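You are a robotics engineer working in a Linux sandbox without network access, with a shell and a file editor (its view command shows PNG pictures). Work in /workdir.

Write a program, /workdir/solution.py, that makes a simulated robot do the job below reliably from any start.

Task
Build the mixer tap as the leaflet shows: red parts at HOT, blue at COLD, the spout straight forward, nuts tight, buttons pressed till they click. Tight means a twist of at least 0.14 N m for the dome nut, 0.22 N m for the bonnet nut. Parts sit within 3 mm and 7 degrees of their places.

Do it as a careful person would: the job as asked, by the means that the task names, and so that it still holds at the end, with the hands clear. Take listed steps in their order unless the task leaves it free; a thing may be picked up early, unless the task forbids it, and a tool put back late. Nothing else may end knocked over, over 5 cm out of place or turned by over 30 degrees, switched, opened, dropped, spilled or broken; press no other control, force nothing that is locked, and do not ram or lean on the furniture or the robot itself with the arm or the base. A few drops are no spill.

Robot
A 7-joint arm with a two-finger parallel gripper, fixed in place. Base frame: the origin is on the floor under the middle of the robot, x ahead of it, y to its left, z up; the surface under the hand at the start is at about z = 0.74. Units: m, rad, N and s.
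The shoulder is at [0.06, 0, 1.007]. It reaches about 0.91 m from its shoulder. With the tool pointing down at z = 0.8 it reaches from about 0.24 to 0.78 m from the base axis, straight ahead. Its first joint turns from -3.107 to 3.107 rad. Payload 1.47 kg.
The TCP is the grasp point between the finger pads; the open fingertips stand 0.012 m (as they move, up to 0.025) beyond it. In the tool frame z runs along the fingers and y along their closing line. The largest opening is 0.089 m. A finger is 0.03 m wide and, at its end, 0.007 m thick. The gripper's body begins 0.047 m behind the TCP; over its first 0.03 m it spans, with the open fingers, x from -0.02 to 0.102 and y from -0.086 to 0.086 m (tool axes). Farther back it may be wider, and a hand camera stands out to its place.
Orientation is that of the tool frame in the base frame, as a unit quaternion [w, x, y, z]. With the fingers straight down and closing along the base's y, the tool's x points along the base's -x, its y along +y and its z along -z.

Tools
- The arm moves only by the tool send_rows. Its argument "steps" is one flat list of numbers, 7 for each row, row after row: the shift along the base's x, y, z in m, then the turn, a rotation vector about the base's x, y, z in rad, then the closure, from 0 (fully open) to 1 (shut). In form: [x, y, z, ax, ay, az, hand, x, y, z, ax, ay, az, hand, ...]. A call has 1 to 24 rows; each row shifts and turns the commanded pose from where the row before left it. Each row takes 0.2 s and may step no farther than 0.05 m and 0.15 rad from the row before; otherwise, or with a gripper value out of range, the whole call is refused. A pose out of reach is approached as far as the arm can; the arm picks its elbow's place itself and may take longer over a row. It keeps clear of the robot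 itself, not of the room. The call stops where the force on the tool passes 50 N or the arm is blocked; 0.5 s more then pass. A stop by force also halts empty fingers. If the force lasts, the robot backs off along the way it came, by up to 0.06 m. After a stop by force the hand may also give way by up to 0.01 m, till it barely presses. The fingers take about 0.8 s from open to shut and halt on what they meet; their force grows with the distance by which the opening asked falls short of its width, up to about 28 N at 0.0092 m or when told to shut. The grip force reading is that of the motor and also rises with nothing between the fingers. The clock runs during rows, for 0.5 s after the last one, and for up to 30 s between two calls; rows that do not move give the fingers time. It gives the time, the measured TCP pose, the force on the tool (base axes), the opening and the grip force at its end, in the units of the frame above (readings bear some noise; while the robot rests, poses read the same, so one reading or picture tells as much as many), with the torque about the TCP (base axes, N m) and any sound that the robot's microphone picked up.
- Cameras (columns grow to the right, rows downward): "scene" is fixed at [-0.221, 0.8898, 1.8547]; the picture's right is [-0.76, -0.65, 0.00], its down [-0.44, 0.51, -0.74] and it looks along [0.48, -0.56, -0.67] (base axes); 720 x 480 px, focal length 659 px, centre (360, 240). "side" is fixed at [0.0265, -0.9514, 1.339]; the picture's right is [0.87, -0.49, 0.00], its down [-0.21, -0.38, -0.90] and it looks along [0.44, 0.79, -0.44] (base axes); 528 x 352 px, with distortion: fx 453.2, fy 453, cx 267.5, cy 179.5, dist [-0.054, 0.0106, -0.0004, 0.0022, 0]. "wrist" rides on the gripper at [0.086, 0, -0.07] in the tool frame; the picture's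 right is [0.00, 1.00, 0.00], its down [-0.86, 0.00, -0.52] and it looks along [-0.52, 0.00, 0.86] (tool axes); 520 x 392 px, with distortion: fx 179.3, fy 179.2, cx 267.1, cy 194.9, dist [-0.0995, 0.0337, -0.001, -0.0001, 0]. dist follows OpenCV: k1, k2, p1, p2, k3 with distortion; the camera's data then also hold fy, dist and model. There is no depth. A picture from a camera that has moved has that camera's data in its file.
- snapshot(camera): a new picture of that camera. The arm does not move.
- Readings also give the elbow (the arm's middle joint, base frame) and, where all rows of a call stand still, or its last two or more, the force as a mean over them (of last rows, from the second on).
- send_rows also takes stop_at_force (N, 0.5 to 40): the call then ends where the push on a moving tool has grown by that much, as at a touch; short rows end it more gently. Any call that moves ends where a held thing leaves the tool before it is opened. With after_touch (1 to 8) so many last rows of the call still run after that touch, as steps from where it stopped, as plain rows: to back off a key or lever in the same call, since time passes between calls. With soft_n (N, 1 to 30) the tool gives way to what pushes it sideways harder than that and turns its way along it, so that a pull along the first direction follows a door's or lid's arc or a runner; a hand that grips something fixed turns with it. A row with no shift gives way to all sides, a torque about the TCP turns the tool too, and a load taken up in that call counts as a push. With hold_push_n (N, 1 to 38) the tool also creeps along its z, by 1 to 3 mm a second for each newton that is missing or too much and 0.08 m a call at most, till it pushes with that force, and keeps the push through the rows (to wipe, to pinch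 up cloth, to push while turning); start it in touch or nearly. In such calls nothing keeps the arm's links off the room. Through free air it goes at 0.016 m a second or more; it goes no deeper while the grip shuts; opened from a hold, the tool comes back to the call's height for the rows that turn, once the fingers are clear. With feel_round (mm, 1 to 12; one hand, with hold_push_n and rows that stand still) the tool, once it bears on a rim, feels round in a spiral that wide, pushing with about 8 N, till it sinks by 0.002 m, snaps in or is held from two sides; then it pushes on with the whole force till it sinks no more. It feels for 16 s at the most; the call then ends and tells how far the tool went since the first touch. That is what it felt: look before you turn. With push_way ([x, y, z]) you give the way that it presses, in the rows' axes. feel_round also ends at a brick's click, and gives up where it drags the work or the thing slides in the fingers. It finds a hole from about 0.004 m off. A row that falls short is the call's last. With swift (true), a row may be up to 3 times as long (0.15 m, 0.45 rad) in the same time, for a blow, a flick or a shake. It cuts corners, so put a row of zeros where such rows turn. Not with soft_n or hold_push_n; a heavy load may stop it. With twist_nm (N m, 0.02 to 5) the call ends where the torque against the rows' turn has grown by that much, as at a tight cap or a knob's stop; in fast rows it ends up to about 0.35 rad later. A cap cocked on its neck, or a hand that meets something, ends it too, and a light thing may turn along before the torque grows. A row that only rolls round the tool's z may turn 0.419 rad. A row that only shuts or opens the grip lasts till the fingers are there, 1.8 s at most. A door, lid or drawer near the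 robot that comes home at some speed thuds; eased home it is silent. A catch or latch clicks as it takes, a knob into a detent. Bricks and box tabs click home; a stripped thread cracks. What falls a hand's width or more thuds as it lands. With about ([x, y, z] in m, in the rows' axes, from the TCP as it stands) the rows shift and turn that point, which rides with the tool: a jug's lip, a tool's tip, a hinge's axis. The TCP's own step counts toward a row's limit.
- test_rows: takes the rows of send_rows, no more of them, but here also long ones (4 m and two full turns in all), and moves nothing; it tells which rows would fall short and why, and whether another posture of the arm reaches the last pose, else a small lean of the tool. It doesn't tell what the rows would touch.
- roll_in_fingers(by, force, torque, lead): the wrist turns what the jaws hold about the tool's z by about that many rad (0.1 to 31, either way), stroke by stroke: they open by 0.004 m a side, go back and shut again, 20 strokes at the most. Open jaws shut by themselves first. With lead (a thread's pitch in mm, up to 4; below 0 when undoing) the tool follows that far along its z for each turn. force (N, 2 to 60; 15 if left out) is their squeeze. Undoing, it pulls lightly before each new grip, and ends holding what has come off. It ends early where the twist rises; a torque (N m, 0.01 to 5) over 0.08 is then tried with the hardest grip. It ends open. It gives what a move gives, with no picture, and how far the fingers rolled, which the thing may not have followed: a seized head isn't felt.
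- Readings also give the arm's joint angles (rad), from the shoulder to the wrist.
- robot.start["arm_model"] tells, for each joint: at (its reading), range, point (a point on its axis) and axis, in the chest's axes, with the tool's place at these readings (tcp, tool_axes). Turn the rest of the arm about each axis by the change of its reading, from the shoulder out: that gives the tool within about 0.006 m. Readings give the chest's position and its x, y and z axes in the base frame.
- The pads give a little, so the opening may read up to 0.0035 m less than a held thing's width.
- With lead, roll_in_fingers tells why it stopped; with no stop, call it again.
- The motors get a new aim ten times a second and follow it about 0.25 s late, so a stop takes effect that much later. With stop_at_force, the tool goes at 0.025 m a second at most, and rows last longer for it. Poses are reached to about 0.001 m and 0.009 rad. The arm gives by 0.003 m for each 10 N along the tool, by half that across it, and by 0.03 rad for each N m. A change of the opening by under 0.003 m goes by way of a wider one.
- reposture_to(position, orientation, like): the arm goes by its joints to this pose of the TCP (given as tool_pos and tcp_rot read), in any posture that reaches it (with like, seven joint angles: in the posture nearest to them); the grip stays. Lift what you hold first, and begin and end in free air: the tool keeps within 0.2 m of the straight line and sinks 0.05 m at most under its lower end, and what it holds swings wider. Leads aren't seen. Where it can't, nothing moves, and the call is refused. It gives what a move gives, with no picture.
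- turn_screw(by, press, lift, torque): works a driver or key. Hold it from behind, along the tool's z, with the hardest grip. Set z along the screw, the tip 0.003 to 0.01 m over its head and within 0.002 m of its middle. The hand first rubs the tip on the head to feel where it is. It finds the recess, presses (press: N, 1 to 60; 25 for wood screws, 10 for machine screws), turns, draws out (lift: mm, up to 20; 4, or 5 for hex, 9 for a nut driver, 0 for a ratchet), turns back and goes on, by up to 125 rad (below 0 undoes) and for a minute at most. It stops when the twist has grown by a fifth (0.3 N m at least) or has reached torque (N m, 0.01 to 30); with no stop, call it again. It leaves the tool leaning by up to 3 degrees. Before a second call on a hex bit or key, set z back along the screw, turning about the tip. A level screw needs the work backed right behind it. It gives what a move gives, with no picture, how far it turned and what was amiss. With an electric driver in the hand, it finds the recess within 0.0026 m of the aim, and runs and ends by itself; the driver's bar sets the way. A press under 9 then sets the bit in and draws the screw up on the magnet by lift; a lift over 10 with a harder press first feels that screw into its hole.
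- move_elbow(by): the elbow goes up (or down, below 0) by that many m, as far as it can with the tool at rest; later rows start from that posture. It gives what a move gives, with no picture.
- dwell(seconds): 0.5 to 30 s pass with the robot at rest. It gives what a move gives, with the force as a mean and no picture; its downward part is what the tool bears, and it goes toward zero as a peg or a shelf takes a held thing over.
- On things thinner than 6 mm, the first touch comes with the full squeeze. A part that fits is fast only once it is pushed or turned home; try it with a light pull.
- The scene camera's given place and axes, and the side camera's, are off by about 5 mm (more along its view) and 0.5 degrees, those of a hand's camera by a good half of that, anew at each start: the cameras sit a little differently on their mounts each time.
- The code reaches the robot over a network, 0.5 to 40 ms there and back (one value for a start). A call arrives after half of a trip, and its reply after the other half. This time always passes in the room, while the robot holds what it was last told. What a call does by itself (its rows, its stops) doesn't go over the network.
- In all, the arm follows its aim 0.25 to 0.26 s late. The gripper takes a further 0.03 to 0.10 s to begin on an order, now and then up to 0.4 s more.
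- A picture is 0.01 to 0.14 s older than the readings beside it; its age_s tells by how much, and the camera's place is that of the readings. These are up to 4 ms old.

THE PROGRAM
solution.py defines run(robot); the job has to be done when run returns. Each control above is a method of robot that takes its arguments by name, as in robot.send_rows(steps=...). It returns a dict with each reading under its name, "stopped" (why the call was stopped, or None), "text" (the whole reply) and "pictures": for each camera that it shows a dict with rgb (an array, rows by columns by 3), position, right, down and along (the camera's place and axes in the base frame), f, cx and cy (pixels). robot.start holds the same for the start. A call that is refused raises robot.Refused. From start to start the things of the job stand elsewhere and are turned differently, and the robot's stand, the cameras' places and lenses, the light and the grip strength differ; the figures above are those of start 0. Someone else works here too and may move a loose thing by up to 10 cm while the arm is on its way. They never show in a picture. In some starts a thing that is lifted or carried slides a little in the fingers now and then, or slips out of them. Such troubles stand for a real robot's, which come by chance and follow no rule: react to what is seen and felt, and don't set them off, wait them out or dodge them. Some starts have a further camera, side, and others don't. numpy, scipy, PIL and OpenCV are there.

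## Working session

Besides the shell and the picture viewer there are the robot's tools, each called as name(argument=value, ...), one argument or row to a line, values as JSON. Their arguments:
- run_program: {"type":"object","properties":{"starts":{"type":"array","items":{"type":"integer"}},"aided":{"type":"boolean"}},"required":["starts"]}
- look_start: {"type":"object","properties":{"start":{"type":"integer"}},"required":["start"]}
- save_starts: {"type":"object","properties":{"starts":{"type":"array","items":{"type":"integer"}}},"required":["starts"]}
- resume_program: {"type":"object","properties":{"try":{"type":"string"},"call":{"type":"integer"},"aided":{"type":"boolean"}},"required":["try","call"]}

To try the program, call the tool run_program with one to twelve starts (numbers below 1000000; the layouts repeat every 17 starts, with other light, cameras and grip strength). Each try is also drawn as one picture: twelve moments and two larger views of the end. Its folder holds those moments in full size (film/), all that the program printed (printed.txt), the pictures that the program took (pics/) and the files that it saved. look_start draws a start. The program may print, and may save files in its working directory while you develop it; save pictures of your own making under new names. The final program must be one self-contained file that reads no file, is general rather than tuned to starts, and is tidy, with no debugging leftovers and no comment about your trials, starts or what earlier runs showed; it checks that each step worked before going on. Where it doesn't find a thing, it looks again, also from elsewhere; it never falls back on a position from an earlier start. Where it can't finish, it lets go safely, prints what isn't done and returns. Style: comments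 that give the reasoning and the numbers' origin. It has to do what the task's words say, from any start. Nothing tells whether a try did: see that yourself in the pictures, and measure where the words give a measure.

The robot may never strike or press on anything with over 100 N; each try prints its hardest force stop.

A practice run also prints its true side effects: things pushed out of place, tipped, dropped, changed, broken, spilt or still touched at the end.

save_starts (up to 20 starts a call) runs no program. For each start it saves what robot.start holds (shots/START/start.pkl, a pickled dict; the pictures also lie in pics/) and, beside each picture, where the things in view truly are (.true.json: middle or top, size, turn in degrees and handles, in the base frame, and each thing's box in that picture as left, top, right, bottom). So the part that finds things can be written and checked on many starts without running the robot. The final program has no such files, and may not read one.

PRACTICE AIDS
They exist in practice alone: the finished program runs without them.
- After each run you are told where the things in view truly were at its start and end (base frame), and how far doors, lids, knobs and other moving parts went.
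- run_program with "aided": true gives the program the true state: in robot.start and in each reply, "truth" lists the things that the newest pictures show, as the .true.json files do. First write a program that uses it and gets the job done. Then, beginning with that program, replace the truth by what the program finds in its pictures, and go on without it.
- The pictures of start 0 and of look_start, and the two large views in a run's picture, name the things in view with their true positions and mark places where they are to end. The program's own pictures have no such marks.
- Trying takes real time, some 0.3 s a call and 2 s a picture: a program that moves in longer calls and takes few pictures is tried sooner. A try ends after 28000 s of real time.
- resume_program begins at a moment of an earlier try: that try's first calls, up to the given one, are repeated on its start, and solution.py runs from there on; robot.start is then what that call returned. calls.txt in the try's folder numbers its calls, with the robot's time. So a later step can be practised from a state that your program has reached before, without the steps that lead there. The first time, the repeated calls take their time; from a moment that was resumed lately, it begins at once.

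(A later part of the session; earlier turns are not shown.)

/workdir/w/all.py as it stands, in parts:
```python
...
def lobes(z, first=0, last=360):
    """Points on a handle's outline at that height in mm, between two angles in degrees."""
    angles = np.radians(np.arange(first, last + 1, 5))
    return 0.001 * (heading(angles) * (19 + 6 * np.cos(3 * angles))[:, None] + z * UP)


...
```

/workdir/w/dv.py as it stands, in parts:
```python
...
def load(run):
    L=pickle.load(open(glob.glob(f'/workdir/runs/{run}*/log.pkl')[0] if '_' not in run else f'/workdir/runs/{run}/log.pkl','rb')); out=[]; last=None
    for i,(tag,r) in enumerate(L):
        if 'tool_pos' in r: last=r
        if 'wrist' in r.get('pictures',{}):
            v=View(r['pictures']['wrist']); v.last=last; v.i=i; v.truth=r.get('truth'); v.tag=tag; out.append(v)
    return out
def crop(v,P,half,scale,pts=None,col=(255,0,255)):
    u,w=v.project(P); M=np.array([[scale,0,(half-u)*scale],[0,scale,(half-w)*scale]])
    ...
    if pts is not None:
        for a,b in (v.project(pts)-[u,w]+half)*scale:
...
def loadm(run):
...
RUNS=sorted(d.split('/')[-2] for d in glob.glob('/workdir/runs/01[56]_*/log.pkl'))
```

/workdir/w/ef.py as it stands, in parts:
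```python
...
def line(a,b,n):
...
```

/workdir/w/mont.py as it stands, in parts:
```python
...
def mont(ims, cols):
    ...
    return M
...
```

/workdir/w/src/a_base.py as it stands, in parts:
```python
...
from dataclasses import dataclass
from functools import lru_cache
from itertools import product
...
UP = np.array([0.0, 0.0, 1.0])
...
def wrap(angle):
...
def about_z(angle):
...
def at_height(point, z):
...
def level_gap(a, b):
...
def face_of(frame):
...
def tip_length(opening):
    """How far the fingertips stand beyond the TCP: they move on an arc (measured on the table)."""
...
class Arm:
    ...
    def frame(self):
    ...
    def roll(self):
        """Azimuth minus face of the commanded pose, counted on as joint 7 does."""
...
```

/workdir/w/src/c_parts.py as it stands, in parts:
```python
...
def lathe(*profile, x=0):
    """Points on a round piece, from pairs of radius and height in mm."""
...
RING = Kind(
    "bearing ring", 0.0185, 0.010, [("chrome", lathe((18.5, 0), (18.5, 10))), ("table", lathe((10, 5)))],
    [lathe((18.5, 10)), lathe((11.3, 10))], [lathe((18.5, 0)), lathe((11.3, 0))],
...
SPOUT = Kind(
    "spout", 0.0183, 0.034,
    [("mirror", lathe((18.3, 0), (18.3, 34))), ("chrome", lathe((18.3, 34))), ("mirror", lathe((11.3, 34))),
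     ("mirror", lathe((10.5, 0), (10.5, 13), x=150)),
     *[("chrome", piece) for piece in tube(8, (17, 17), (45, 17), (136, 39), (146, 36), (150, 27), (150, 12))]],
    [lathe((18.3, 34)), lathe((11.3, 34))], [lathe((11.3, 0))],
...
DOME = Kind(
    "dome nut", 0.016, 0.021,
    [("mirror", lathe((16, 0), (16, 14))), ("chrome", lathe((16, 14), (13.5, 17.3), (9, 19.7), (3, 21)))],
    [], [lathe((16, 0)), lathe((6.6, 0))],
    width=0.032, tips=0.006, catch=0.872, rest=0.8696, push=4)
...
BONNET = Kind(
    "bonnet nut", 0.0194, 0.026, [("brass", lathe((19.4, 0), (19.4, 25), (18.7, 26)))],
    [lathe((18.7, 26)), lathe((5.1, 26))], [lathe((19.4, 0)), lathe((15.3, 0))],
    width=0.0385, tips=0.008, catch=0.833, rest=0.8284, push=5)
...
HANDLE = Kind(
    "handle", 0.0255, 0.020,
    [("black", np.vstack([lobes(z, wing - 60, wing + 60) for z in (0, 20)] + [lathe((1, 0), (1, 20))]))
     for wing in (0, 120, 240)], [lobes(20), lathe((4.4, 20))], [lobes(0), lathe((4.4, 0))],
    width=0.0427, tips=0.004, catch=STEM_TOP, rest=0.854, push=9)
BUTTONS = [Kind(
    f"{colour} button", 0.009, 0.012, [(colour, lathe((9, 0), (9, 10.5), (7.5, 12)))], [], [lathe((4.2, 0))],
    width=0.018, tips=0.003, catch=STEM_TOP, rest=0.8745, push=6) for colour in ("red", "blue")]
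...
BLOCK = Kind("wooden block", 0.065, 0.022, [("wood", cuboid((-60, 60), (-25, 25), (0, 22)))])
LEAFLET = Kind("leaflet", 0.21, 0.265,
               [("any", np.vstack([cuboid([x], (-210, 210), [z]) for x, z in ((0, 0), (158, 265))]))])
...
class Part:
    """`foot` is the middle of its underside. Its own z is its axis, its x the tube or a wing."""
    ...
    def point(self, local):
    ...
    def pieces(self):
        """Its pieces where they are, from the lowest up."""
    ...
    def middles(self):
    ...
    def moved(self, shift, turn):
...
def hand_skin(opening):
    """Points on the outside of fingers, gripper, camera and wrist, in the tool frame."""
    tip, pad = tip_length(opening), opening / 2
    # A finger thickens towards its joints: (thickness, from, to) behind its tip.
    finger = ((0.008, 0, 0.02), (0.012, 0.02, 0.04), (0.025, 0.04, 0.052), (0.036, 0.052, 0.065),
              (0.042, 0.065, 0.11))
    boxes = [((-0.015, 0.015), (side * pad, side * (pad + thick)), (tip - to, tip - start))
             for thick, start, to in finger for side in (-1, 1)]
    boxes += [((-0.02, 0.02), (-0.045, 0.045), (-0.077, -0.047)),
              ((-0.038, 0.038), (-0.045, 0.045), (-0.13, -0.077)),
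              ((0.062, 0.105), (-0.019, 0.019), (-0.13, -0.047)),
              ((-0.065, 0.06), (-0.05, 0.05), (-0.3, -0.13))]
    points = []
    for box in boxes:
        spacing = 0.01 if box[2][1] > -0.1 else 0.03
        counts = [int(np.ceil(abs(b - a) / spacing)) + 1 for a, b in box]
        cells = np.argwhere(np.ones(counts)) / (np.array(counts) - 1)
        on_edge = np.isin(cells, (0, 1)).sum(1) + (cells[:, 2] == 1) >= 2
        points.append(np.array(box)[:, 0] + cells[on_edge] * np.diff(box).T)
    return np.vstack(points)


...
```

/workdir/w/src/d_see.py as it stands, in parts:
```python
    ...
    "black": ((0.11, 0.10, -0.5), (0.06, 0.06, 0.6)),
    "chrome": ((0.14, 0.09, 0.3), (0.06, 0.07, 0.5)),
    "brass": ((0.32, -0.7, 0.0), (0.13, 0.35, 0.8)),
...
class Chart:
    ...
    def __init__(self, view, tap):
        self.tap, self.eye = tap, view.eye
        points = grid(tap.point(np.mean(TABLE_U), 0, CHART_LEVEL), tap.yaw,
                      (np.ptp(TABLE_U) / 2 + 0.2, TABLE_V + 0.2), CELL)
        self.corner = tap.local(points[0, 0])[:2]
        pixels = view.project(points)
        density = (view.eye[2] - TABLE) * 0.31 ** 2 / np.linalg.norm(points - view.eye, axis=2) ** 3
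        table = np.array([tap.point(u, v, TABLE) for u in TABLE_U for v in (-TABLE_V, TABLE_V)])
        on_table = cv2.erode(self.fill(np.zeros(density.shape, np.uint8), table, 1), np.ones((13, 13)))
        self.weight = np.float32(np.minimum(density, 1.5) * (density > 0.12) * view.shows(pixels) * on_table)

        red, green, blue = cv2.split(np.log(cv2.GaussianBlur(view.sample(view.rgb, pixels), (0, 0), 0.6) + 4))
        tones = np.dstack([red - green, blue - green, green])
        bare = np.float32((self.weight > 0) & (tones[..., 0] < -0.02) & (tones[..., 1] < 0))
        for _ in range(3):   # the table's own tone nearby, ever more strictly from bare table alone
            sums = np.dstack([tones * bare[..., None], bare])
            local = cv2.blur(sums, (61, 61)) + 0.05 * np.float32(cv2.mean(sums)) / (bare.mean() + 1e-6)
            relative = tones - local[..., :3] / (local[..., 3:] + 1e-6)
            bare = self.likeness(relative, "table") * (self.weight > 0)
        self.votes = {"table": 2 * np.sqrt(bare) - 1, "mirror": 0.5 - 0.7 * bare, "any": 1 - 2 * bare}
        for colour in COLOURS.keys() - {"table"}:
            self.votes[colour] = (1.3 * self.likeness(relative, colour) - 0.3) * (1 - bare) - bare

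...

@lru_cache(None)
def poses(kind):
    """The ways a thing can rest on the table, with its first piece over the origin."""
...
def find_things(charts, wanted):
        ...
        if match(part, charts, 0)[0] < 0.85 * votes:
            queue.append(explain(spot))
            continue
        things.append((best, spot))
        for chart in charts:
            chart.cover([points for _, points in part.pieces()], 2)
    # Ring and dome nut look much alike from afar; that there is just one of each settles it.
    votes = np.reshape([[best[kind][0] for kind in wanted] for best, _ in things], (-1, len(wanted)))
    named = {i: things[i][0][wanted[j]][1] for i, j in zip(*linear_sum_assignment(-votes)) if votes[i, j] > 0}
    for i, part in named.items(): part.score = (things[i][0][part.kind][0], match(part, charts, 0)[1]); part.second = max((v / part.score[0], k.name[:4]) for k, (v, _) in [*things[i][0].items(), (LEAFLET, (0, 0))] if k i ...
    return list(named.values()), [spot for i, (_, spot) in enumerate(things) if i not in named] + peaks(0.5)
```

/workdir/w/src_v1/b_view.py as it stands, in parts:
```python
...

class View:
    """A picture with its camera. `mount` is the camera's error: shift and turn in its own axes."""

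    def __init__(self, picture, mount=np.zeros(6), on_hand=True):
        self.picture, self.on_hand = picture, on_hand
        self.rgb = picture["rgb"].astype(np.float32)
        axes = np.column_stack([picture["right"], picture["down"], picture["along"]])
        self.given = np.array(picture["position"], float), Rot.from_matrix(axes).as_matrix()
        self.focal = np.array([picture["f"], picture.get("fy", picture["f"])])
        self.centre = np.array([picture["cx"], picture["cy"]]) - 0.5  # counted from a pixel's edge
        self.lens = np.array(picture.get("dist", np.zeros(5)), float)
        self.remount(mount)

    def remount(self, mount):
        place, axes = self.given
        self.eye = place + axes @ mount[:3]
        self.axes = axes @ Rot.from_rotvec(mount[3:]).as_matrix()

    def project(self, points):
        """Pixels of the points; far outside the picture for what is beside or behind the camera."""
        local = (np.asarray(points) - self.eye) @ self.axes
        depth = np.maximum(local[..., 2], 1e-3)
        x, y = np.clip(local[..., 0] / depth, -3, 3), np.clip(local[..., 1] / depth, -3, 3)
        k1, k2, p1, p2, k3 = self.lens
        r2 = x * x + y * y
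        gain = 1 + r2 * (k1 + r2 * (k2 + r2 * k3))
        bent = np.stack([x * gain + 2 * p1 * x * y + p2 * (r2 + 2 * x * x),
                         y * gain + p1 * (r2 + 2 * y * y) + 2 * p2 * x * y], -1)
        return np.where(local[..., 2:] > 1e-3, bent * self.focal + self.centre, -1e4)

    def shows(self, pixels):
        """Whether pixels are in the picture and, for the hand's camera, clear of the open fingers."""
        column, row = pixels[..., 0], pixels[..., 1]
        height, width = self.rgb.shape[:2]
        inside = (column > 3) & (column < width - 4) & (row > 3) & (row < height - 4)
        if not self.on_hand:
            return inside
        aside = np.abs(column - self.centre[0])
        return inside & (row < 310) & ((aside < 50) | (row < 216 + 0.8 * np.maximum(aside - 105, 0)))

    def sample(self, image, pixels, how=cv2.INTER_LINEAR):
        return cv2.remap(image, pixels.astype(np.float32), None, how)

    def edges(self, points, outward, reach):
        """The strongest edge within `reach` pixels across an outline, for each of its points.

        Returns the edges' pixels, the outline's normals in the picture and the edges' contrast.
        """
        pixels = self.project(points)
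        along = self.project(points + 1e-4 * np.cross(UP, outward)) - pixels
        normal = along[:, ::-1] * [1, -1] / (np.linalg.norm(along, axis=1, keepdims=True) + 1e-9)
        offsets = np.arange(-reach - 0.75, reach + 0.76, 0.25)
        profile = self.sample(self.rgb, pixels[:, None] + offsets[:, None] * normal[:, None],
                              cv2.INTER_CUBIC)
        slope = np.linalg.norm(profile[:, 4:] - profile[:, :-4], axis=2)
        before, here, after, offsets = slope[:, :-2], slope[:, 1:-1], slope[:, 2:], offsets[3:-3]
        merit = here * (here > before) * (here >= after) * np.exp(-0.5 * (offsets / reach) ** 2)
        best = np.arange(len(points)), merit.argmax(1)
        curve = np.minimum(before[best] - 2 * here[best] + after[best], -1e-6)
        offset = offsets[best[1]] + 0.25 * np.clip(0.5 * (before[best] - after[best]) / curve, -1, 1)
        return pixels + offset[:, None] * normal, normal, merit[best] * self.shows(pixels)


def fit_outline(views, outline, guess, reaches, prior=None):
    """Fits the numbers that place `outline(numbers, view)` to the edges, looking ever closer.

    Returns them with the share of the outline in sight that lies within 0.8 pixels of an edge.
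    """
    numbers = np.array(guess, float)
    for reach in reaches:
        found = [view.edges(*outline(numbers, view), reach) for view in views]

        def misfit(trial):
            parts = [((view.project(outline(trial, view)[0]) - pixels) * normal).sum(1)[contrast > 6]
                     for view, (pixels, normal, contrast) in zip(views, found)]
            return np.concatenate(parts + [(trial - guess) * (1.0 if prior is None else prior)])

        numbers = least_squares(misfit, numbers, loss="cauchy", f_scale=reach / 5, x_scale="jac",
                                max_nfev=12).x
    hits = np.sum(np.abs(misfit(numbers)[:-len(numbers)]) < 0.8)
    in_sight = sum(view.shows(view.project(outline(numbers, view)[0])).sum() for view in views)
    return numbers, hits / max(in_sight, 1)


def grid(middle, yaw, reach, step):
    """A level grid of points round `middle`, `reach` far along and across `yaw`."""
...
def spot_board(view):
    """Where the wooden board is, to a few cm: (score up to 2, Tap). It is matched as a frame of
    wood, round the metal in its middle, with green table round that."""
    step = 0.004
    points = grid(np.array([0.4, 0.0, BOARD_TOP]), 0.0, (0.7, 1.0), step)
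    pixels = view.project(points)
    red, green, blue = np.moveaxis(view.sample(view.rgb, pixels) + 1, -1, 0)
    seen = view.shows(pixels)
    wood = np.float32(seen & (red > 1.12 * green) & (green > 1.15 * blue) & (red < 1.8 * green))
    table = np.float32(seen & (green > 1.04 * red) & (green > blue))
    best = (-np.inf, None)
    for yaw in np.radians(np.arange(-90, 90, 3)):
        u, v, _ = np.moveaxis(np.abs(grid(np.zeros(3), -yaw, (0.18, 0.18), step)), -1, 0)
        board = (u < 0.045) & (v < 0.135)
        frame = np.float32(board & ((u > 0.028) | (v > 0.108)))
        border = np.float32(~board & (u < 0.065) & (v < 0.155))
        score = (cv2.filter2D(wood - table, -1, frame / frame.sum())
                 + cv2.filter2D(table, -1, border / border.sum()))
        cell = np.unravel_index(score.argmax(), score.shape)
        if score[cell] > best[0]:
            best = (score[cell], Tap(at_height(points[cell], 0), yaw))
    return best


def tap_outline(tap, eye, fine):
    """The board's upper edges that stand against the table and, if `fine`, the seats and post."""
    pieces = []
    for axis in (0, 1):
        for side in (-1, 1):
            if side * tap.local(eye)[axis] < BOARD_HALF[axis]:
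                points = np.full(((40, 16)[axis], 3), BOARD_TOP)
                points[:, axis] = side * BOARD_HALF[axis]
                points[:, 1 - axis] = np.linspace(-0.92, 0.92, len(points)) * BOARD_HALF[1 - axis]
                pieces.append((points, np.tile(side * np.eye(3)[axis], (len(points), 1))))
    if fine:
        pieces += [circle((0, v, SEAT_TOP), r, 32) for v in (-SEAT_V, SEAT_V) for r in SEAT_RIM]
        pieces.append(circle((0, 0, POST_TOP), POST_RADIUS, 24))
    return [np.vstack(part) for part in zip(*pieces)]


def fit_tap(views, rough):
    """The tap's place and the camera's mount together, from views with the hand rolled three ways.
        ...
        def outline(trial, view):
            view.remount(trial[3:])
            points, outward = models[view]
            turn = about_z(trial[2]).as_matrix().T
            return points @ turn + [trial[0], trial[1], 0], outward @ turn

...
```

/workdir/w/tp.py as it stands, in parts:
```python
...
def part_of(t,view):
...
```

```bash
cd /workdir/w; python3 - <<'E'
s=open('src/c_parts.py').read()
s=s.replace('[("chrome", lathe((18.5, 0), (18.5, 10))), ("table", lathe((10, 5)))]','[("white", lathe((18.5, 0), (18.5, 10))), ("hole", lathe((9, 5)))]')
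open('src/c_parts.py','w').write(s)
s=open('src/d_see.py').read()
s=s.replace('''    "chrome": ((''','''    "white": ((0.13, 0.10, 0.55), (0.06, 0.07, 0.35)),\n    "chrome": ((''')
s=s.replace('''{"table": 2 * np.sqrt(bare) - 1, "mirror": 0.5 - 0.7 * bare, "any": 1 - 2 * bare}''','''{"any": 1 - 2 * bare, "mirror": 0.5 - 0.7 * bare,   # chrome sides mirror the table
                      "hole": np.tanh(1 - 5 * relative[..., 2])}''')
s=s.replace('linear_sum_assignment(-votes)) if','linear_sum_assignment(-np.log1p(votes)))\n             if')
s+='''

def outline_of(part, eye):
    """Where the part should show edges from there: its silhouette and the rims that face the eye.

    Returns points and the outline's direction at each, in the part's own axes.
    """
    eye = part.frame.inv().apply(eye - part.foot)
    sight = Rot.align_vectors([UP], [part.kind.pieces[0][1].mean(0) - eye])[0]

    def flat(points):
        seen = sight.apply(points - eye)
        return seen[:, :2] / seen[:, 2:] * np.linalg.norm(eye)

    def dotted(loop):
        loop = np.vstack([loop, loop[:1]])
        length = np.cumsum([0, *np.linalg.norm(np.diff(loop, axis=0), axis=1)])
        marks = np.arange(0, length[-1], 0.0012)
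        here, ahead = (np.column_stack([np.interp(marks + by, length, x) for x in loop.T]) for by in (0, 1e-4))
        return np.hstack([here, (ahead - here) / 1e-4])

    def inside(points, loop):
        corners = flat(loop)
        sides = np.roll(corners, -1, 0) - corners
        normals = sides[:, ::-1] * [1, -1] / (np.linalg.norm(sides, axis=1, keepdims=True) + 1e-12)
        return (flat(points) @ normals.T - (corners * normals).sum(1) < 1e-4).all(1)

    loops = [points[cv2.convexHull(np.float32(1000 * flat(points)), returnPoints=False)[:, 0]]
             for colour, points in part.kind.pieces if colour != "hole"]
    found = []
    for i, loop in enumerate(loops):
        dots = dotted(loop)
        # Step just outside the piece: where another one goes on from there, no edge shows.
        outside = dots[:, :3] + 0.02 * (dots[:, :3] - loop.mean(0))
        found.append(dots[~np.any([inside(outside, other) & (j != i) for j, other in enumerate(loops)], 0)])
    rims = part.kind.top_rims if eye[2] > part.kind.height + 0.02 else part.kind.foot_rims if eye[2] < -0.02 else ()
    return np.hsplit(np.vstack(found + [dotted(rim) for rim in rims]), 2)


def fit_part(part, view, pose, guess, reaches, prior):
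    """Fits `pose(numbers)`, a part, to the picture's edges. Returns it and the share that fits."""
    points, ways = outline_of(part, view.eye)

    def outline(numbers, _):
        trial = pose(numbers)
        return trial.point(points), trial.frame.apply(ways)

    numbers, share = fit_outline([view], outline, guess, reaches, prior)
    return pose(numbers), share


def fit_on_table(part, view):
    """From a place that is right to a few mm."""
    def pose(numbers):
        return Part(part.kind, part.foot + [*numbers[:2], 0], about_z(numbers[2]) * part.frame)

    return fit_part(part, view, pose, np.zeros(3), (4, 2.5, 1.5), np.array([30, 30, 3]))
'''
open('src/d_see.py','w').write(s)
s=open('src/b_view.py').read()
s=s.replace('def edges(self, points, outward, reach):','def edges(self, points, ways, reach):').replace('self.project(points + 1e-4 * np.cross(UP, outward)) - pixels','self.project(points + 1e-4 * ways) - pixels')
s=s.replace('''    return [np.vstack(part) for part in zip(*pieces)]''','''    points, outward = (np.vstack(part) for part in zip(*pieces))
    return points, np.cross(UP, outward)''').replace('''            points, outward = models[view]''','''            points, ways = models[view]''').replace('0], outward @ turn','0], ways @ turn')
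open('src/b_view.py','w').write(s)
E
python3 t3.py 016_start{18,20,24,27,32} | grep -v ^leaflet
cat > t4.py <<'E'
from tp import *
from collections import defaultdict
R=defaultdict(list); IM=defaultdict(list); rng=np.random.default_rng(0)
for r in RUNS:
    V,tap=loadm(r)
    for v in V:
        if v.tag[2][-2]!='look_closely': continue
        q=v.last['tcp_rot']; fr=Rot.from_quat([*q[1:],q[0]]); aim=np.array(v.last['tool_pos'])+fr.apply([0,0,.11])
        P=[p for t in v.truth if (p:=part_of(t,v)) and p.kind not in(BLOCK,LEAFLET)]
        if not P: continue
        p=min(P,key=lambda p:level_gap(p.point([.04*(p.kind is SPOUT),0,0]),aim))
        if level_gap(p.point([.04*(p.kind is SPOUT),0,0]),aim)>.04: continue
        g=Part(p.kind,p.foot+[*rng.normal(0,.001,2),0],about_z(rng.normal(0,.06 if p.kind is HANDLE else .01))*p.frame)
        f,share=fit_on_table(g,v); n=p.kind.name.split()[-1] if p.kind not in(DOME,BONNET) else p.kind.name
        e=about_z(-face_of(fr)).apply(f.foot-p.foot)*1e3
        R[n].append([e[0],e[1],np.degrees(wrap(f.yaw-p.yaw)),share])
        pts=f.point(outline_of(f,v.eye)[0])
        IM[n].append((share,crop(v,p.point([.03*(p.kind is SPOUT),0,.015]),42 if p.kind is not SPOUT else 84,2.6 if p.kind is not SPOUT else 1.3,pts[::2])))
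ims=[]
for n,x in R.items():
    x=np.array(x); print(n,len(x),'mean',x.mean(0).round(2),'sd',x.std(0).round(2),'max',abs(x).max(0).round(1),'minshare',np.sort(x[:,3])[:4].round(2))
    s=sorted(IM[n],key=lambda a:a[0]); ims+=[s[i][1] for i in (0,1,2,len(s)//2,-1)]
cv2.imwrite('/tmp/a.png',mont(ims,7))
E
python3 t4.py
```

```text
016_start18 14 15 t [ 3.1  2.  10.6] rest []
    
016_start20 14 15 t [3.  2.1 9.3] rest []
    woodck 6/0 (4310 0.29bonn)
016_start24 14 15 t [ 2.7  2.  10.4] rest []
    woodck 9/0 (4359 0.30bonn)
016_start27 14 15 t [ 3.1  2.1 10.1] rest []
    
016_start32 14 15 t [2.8 2.1 8.3] rest []
    woodck 6/0 (5714 0.26bonn)
bonnet nut 33 mean [-0.02 -0.02  0.6   0.9 ] sd [0.5  0.41 9.4  0.04] max [ 1.1  0.9 15.8  1. ] minshare [0.79 0.83 0.83 0.85]
ring 14 mean [ 0.07 -0.29  0.35  0.93] sd [0.45 0.31 1.08 0.02] max [0.8 0.8 2.4 1. ] minshare [0.89 0.9  0.9  0.92]
spout 22 mean [-0.38 -0.03 -0.41  0.69] sd [0.44 0.5  0.99 0.07] max [1.4 1.  2.8 0.8] minshare [0.53 0.54 0.59 0.63]
dome nut 16 mean [-0.47 -0.29 -9.61  0.68] sd [ 0.9   1.07 27.67  0.1 ] max [ 2.5  2.  40.7  0.8] minshare [0.48 0.5  0.6  0.61]
cartridge 27 mean [-0.34  0.04  7.06  0.79] sd [ 0.47  0.46 15.07  0.04] max [ 1.1  1.  30.2  0.9] minshare [0.69 0.7  0.73 0.76]
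cover 29 mean [ 0.1  -0.08 -7.64  0.7 ] sd [ 0.43  0.66 17.35  0.11] max [ 1.   2.3 36.9  0.9] minshare [0.41 0.52 0.57 0.59]
handle 27 mean [ 0.43 -0.27  0.33  0.64] sd [0.71 0.66 4.01 0.05] max [1.9 1.4 7.  0.8] minshare [0.57 0.57 0.58 0.58]
button 21 mean [-0.97 -0.18  4.61  0.86] sd [ 1.61  0.41 29.53  0.11] max [ 5.9  0.8 39.4  1. ] minshare [0.52 0.57 0.75 0.82]
```

View /tmp/a.png

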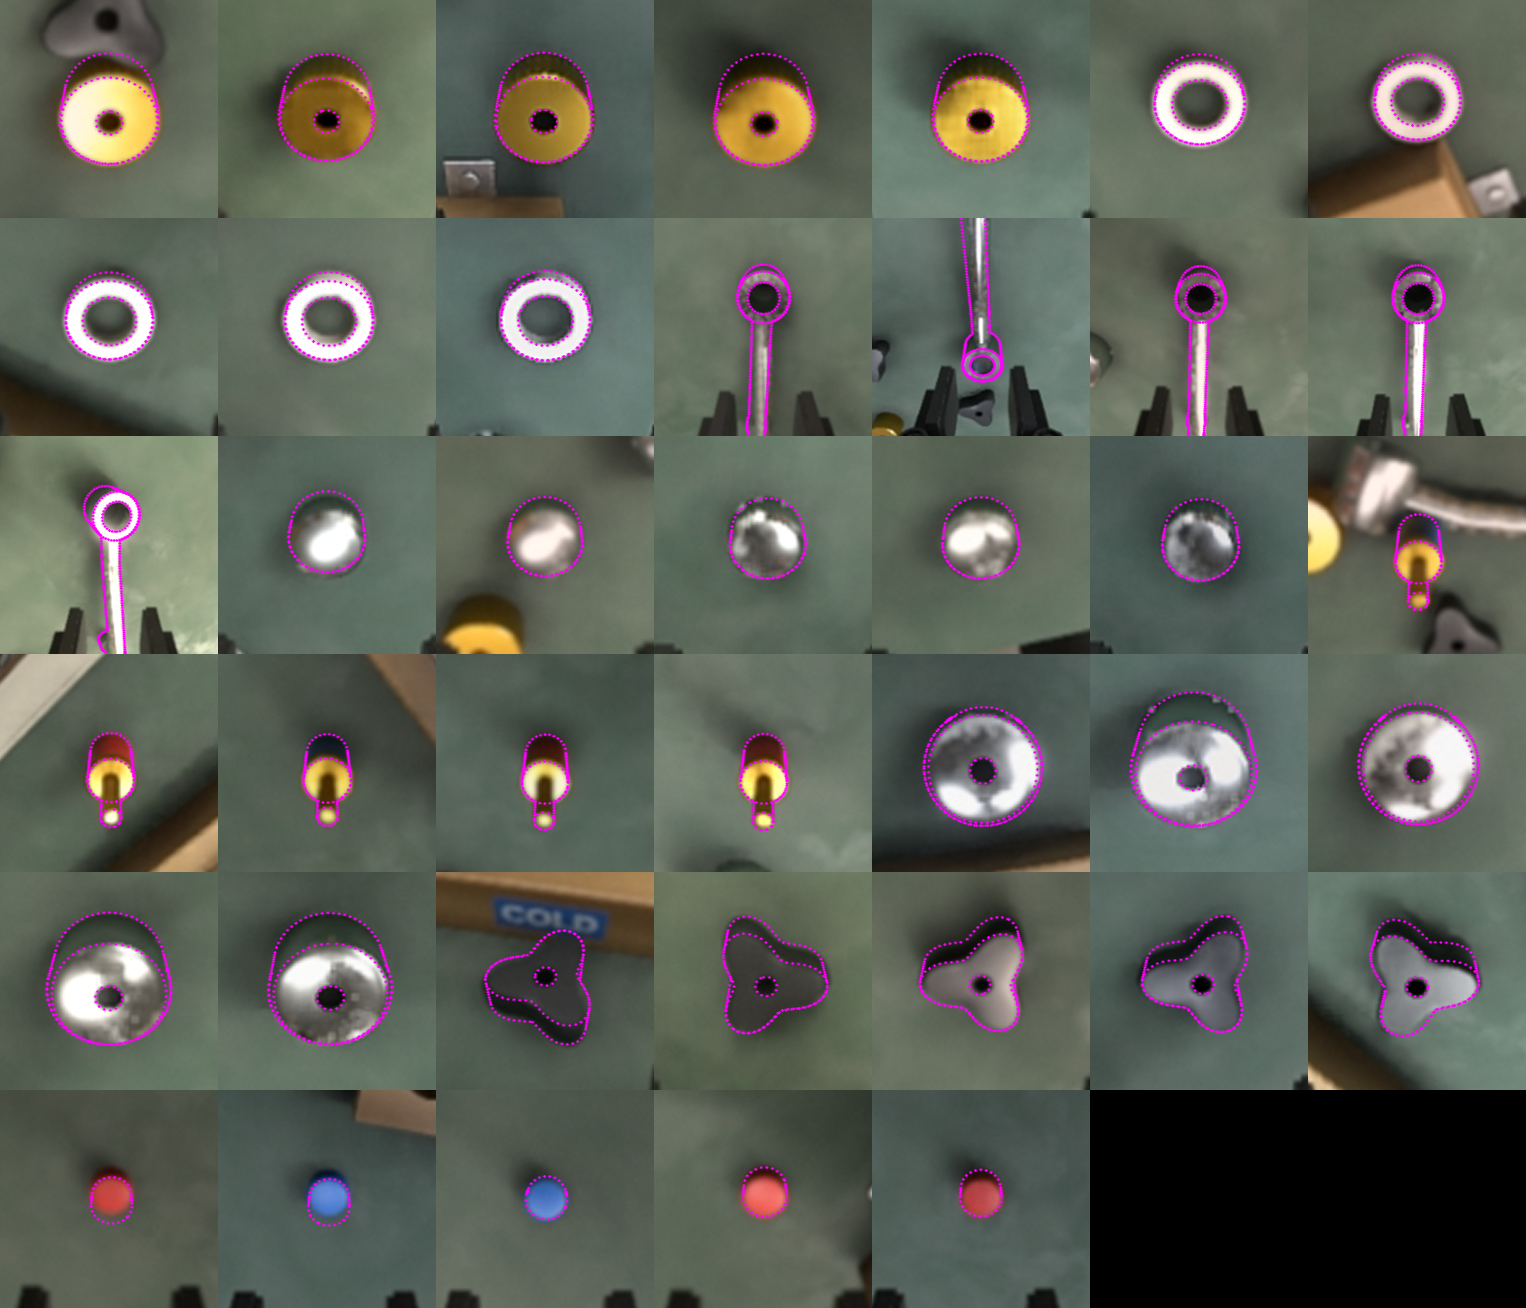

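```bash
cd /workdir/w; cat > m1.py <<'E'
from tp import *
A=[];B=[]
for r in RUNS:
    V,tap=loadm(r); got=0
    for v in V:
        if v.tag[2][-2]!='look_closely': continue
        q=v.last['tcp_rot']; fr=Rot.from_quat([*q[1:],q[0]]); aim=np.array(v.last['tool_pos'])+fr.apply([0,0,.11])
        for t in v.truth:
            p=part_of(t,v)
            if p and level_gap(p.foot,aim)<.02:
                if p.kind is DOME: A.append(crop(v,p.point([0,0,.012]),26,4.8,p.point(outline_of(p,v.eye)[0])[::6]))
                if p.kind is HANDLE and not got: got=1; B.append(crop(v,p.point([0,0,.012]),34,4.8*26/34,p.point(lobes(20))[::4]))
cv2.imwrite('/tmp/a.png',mont(A[:12]+B[:12],6))
E
python3 m1.py
```

```text
(no output)
```

View /tmp/a.png

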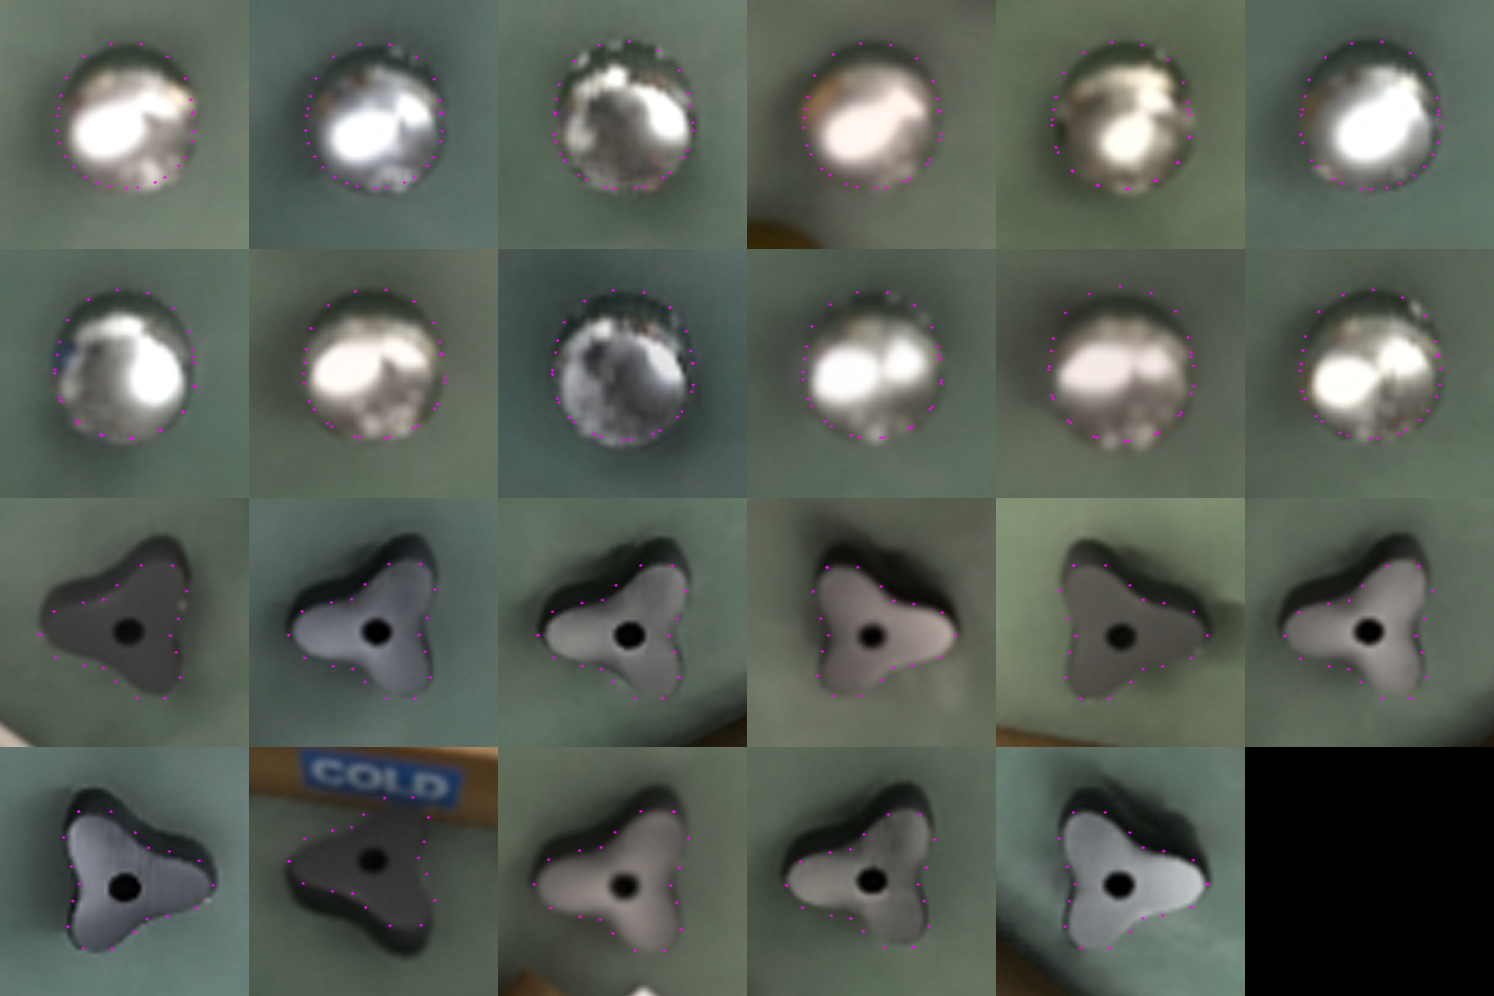

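```bash
cd /workdir/w; python3 - <<'E'
s=open('src/b_view.py').read()
a=s.index('class View:'); b=s.index('def fit_outline(')
s=s[:a]+'''class View:
    """A picture with its camera. `mount` is the camera's error: shift and turn in its own axes.
    `fingers` are the corners of the boxes that hide part of the picture."""

    def __init__(self, picture, mount=np.zeros(6), fingers=()):
        self.picture = picture  #D
        self.rgb = picture["rgb"].astype(np.float32)
        axes = np.column_stack([picture["right"], picture["down"], picture["along"]])
        self.given = np.array(picture["position"], float), Rot.from_matrix(axes).as_matrix()
        self.focal = np.array([picture["f"], picture.get("fy", picture["f"])])
        self.centre = np.array([picture["cx"], picture["cy"]]) - 0.5  # counted from a pixel's edge
        self.lens = np.array(picture.get("dist", np.zeros(5)), float)
        self.remount(mount)
        self.hidden = np.zeros((800, 800), np.uint8)   # by slope of the line of sight, -2 to 2
        for box in fingers:
            cv2.fillConvexPoly(self.hidden, cv2.convexHull(np.int32(200 * self.slopes(box) + 400)), 1)
            self.hidden[540:] = 1   # the gripper's body
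        self.hidden = cv2.dilate(self.hidden, np.ones((7, 7)))

    def remount(self, mount):
        place, axes = self.given
        self.eye = place + axes @ mount[:3]
        self.axes = axes @ Rot.from_rotvec(mount[3:]).as_matrix()

    def slopes(self, points):
        local = (np.asarray(points) - self.eye) @ self.axes
        return np.where(local[..., 2:] > 1e-3, local[..., :2] / np.maximum(local[..., 2:], 1e-3), -9)

    def project(self, points):
        """Pixels of the points; far outside the picture for what is beside or behind the camera."""
        x, y = np.moveaxis(np.clip(self.slopes(points), -3, 3), -1, 0)
        k1, k2, p1, p2, k3 = self.lens
        r2 = x * x + y * y
        gain = np.where(r2 < 5, 1 + r2 * (k1 + r2 * (k2 + r2 * k3)), 9)
        bent = np.stack([x * gain + 2 * p1 * x * y + p2 * (r2 + 2 * x * x),
                         y * gain + p1 * (r2 + 2 * y * y) + 2 * p2 * x * y], -1)
        return bent * self.focal + self.centre

    def shows(self, points):
        """Whether the points are in the picture and clear of the fingers."""
        pixels, cells = self.project(points), np.int32(np.clip(200 * self.slopes(points) + 400, 0, 799))
        inside = ((pixels > 3) & (pixels < np.array(self.rgb.shape[1::-1]) - 4)).all(-1)
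        return inside & (self.hidden[cells[..., 1], cells[..., 0]] == 0)

    def sample(self, image, pixels, how=cv2.INTER_LINEAR):
        return cv2.remap(image, pixels.astype(np.float32), None, how)

    def normals(self, points, ways):
        along = self.project(points + 1e-4 * ways) - self.project(points)
        return along[:, ::-1] * [1, -1] / (np.linalg.norm(along, axis=1, keepdims=True) + 1e-9)

    @cached_property
    def tones(self):
        """Square roots of the colours: on this scale the grain is alike in light and shade."""
        return 22 * np.sqrt(self.rgb + 2)

    @cached_property
    def crests(self):
        """Where edges run, as the products of the gradient's two parts, scaled so that a faint edge
        counts nearly as much as a highlight's."""
        smooth = cv2.GaussianBlur(self.tones, (0, 0), 0.7)
        x, y = (cv2.Sobel(smooth, -1, *order) / 8 for order in ((1, 0), (0, 1)))
        products = np.dstack([(x * x).sum(2), (x * y).sum(2), (y * y).sum(2)])
        return products / (cv2.dilate(products[..., 0] + products[..., 2], np.ones((3, 3))) + 30)[..., None]

    def support(self, points, ways):
        """How well edges follow each of several like outlines (outlines, points, 3), from 0 to 1."""
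        x, y = self.normals(points[len(points) // 2], ways).T
        crests = self.sample(self.crests, self.project(points))
        return (crests * np.column_stack([x * x, 2 * x * y, y * y])).sum(2).mean(1)

    def edges(self, points, ways, reach):
        """The best edge within `reach` pixels across an outline, for each of its points.

        Returns the edges' pixels, the outline's normals in the picture and the edges' contrast.
        """
        pixels, normal = self.project(points), self.normals(points, ways)
        offsets = np.arange(-reach - 0.75, reach + 0.76, 0.25)
        profile = self.sample(self.tones, pixels[:, None] + offsets[:, None] * normal[:, None],
                              cv2.INTER_CUBIC)
        slope = np.linalg.norm(profile[:, 4:] - profile[:, :-4], axis=2)
        before, here, after, offsets = slope[:, :-2], slope[:, 1:-1], slope[:, 2:], offsets[3:-3]
        merit = here * (here > before) * (here >= after) * np.exp(-0.5 * (offsets / reach) ** 2)
        best = np.arange(len(points)), merit.argmax(1)
        curve = np.minimum(before[best] - 2 * here[best] + after[best], -1e-6)
        offset = offsets[best[1]] + 0.25 * np.clip(0.5 * (before[best] - after[best]) / curve, -1, 1)
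        return pixels + offset[:, None] * normal, normal, merit[best] * self.shows(points)


'''+s[b:]
s=s.replace('view.shows(view.project(outline(numbers, view)[0]))','view.shows(outline(numbers, view)[0])').replace('seen = view.shows(pixels)','seen = view.shows(points)')
open('src/b_view.py','w').write(s)
s=open('src/a_base.py').read()
s=s.replace('import lru_cache','import cached_property, lru_cache')
open('src/a_base.py','w').write(s)

s=open('src/c_parts.py').read()
a=s.index('@lru_cache(None)\ndef hand_skin'); b=s.index('    points = []\n    for box in boxes:')
s=s[:a]+'''def finger_boxes(opening):
    """Spans along x, y and z in the tool frame."""
    tip, pad = tip_length(opening), opening / 2
    # A finger thickens towards its joints: (thickness, from, to) behind its tip.
    finger = ((0.008, 0, 0.02), (0.012, 0.02, 0.04), (0.025, 0.04, 0.052), (0.036, 0.052, 0.065),
              (0.042, 0.065, 0.11))
    return [((-0.015, 0.015), (side * pad, side * (pad + thick)), (tip - to, tip - start))
            for thick, start, to in finger for side in (-1, 1)]


@lru_cache(None)
def hand_skin(opening):
    """Points on the outside of fingers, gripper, camera and wrist, in the tool frame."""
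    boxes = finger_boxes(opening) + [
        ((-0.02, 0.02), (-0.045, 0.045), (-0.077, -0.047)), ((-0.038, 0.038), (-0.045, 0.045), (-0.13, -0.077)),
        ((0.062, 0.105), (-0.019, 0.019), (-0.13, -0.047)), ((-0.065, 0.06), (-0.05, 0.05), (-0.3, -0.13))]
'''+s[b:]
s=s.replace('''lathe((9, 0), (9, 10.5), (7.5, 12)))], [], [lathe((4.2, 0))],''','''lathe((9, 0), (9, 11), (8.3, 12)))],
    [lathe((8.6, 11.6))], [lathe((8.6, 0)), lathe((4.2, 0))],''')
open('src/c_parts.py','w').write(s)

s=open('src/d_see.py').read()
s=s.replace('view.shows(pixels)','view.shows(points)')
a=s.index('def fit_part(')
s=s[:a]+'''def fit_part(part, view, axes, pivot, spans, spreads):
    """Fits a part to the picture's edges by two shifts and a turn about `pivot`, along and about
    the three `axes`. They are searched for within `spans`, and likelier within `spreads`.

    Returns the part and the share of its outline that lies on edges.
    """
    points, ways = outline_of(part, view.eye)
    points, ways = part.point(points) - pivot, part.frame.apply(ways)
    in_sight = view.shows(points + pivot)
    if in_sight.mean() < 0.4:
        return part, 0.0
    points, ways = points[in_sight], ways[in_sight]

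    def outline(numbers, _=None):
        turn = Rot.from_rotvec(numbers[2] * axes[2])
        return pivot + turn.apply(points) + numbers[:2] @ axes[:2], turn.apply(ways)

    steps = 0.0006, 0.0006, 0.001 / np.linalg.norm(points, axis=1).max()   # under a pixel each
    a, b, turns = (np.arange(-(span // step), span // step + 1) * step for span, step in zip(spans, steps))
    shifts, trials = np.array(list(product(a, b))), []
    for turn in turns:
        turned, turned_ways = outline(np.array([0, 0, turn]))
        numbers = np.column_stack([shifts, np.full(len(shifts), turn)])
        merit = (view.support(turned + (shifts @ axes[:2])[:, None], turned_ways)
                 - 0.02 * np.log1p(np.square(numbers / spreads)).sum(1))
        trials.append((merit.max(), numbers[merit.argmax()]))
    numbers, share = fit_outline([view], outline, max(trials, key=lambda trial: trial[0])[1], (1.5, 1.2),
                                 1 / np.array(spreads))
    turn = Rot.from_rotvec(numbers[2] * axes[2])
    return part.moved(pivot - turn.apply(pivot) + numbers[:2] @ axes[:2], turn), share


def fit_on_table(part, view):
    """From a place that is right to a few mm."""
    turn = 0.07 if part.kind is SPOUT else 0.2 if part.lying or part.kind is HANDLE else 0
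    return fit_part(part, view, np.eye(3), part.middles().mean(0), (0.005, 0.005, turn),
                    (0.005, 0.005, turn + 1e-4))


def fit_in_hand(part, view, point, frame):
    """Between the pads a part can slide two ways and swing about their closing line."""
    return fit_part(part, view, frame.apply(np.eye(3)[[0, 2, 1]]), point, (0.012, 0.02, 0.15),
                    (0.001, 0.001, 0.015))
'''
open('src/d_see.py','w').write(s)

s=open('dv.py').read()
s=s.replace("v=View(r['pictures']['wrist']);","q=last['tcp_rot']; fr=Rot.from_quat([*q[1:],q[0]]); pos=np.array(last['tool_pos']); inh=tag[2][-2]=='look_in_hand'\n            v=View(r['pictures']['wrist'],fingers=[] if inh else [pos+fr.apply(list(product(*b))) for b in finger_boxes(last['opening'])]); v.pos=pos; v.fr=fr;")
s=s.replace("RUNS=","def maskview(v):\n    P=grid(at_height(v.eye,.74),0,(.9,.9),.002).reshape(-1,3); px=np.int32(v.project(P[v.shows(P)])); m=np.zeros(v.rgb.shape[:2],np.uint8); m[px[:,1],px[:,0]]=1; m=cv2.morphologyEx(m,cv2.MORPH_CLOSE,np.ones((5,5))); im=v.picture['rgb'][...,::-1].copy(); im[m==0,2]=160; return im\nRUNS=")
open('dv.py','w').write(s)
E
rm /tmp/cache_*; python3 t4.py; cat > m1.py <<'E'
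from tp import *
V,tap=loadm('016_start27')
cv2.imwrite('/tmp/b.png',mont([maskview(v) for v in (V[5],V[13],V[16])],3))
for r in RUNS:
    V=load(r); print(round(fit_tap(V[:4],max((spot_board(v) for v in V[1:4]),key=lambda s:s[0])[1])[2],2),end=' ')
E
python3 m1.py
```

```text
bonnet nut 33 mean [-0.12  0.01  0.06  0.86] sd [0.55 0.42 0.48 0.06] max [1.4 0.9 1.1 1. ] minshare [0.69 0.78 0.78 0.79]
ring 14 mean [ 0.14 -0.37 -0.18  0.83] sd [0.47 0.46 0.61 0.13] max [1.  1.1 1.7 1. ] minshare [0.59 0.63 0.69 0.69]
spout 22 mean [-0.36 -0.03 -0.35  0.72] sd [0.45 0.46 0.81 0.07] max [1.4 0.9 2.3 0.8] minshare [0.53 0.62 0.64 0.64]
dome nut 16 mean [-0.29  0.04 -0.08  0.72] sd [2.23 1.56 0.61 0.07] max [7.4 4.1 1.4 0.8] minshare [0.64 0.65 0.65 0.67]
cartridge 27 mean [-0.34 -0.02 -0.05  0.82] sd [0.58 0.5  0.51 0.05] max [1.1 1.2 1.  0.9] minshare [0.72 0.74 0.74 0.76]
cover 29 mean [0.08 0.24 0.16 0.73] sd [0.96 1.2  0.44 0.09] max [3.6 3.7 1.1 0.9] minshare [0.54 0.55 0.59 0.62]
handle 27 mean [ 0.44 -0.14 -0.38  0.67] sd [0.73 0.92 2.19 0.07] max [1.7 2.2 6.  0.8] minshare [0.6  0.6  0.61 0.61]
button 21 mean [-0.37 -0.07  0.02  0.9 ] sd [0.62 0.39 0.58 0.04] max [1.4 0.9 1.1 1. ] minshare [0.84 0.85 0.86 0.86]
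0.84 0.87 0.87 0.79 0.89 0.81 0.87 0.86 0.77 0.85 0.81 0.79 0.87 0.88 0.82 
```

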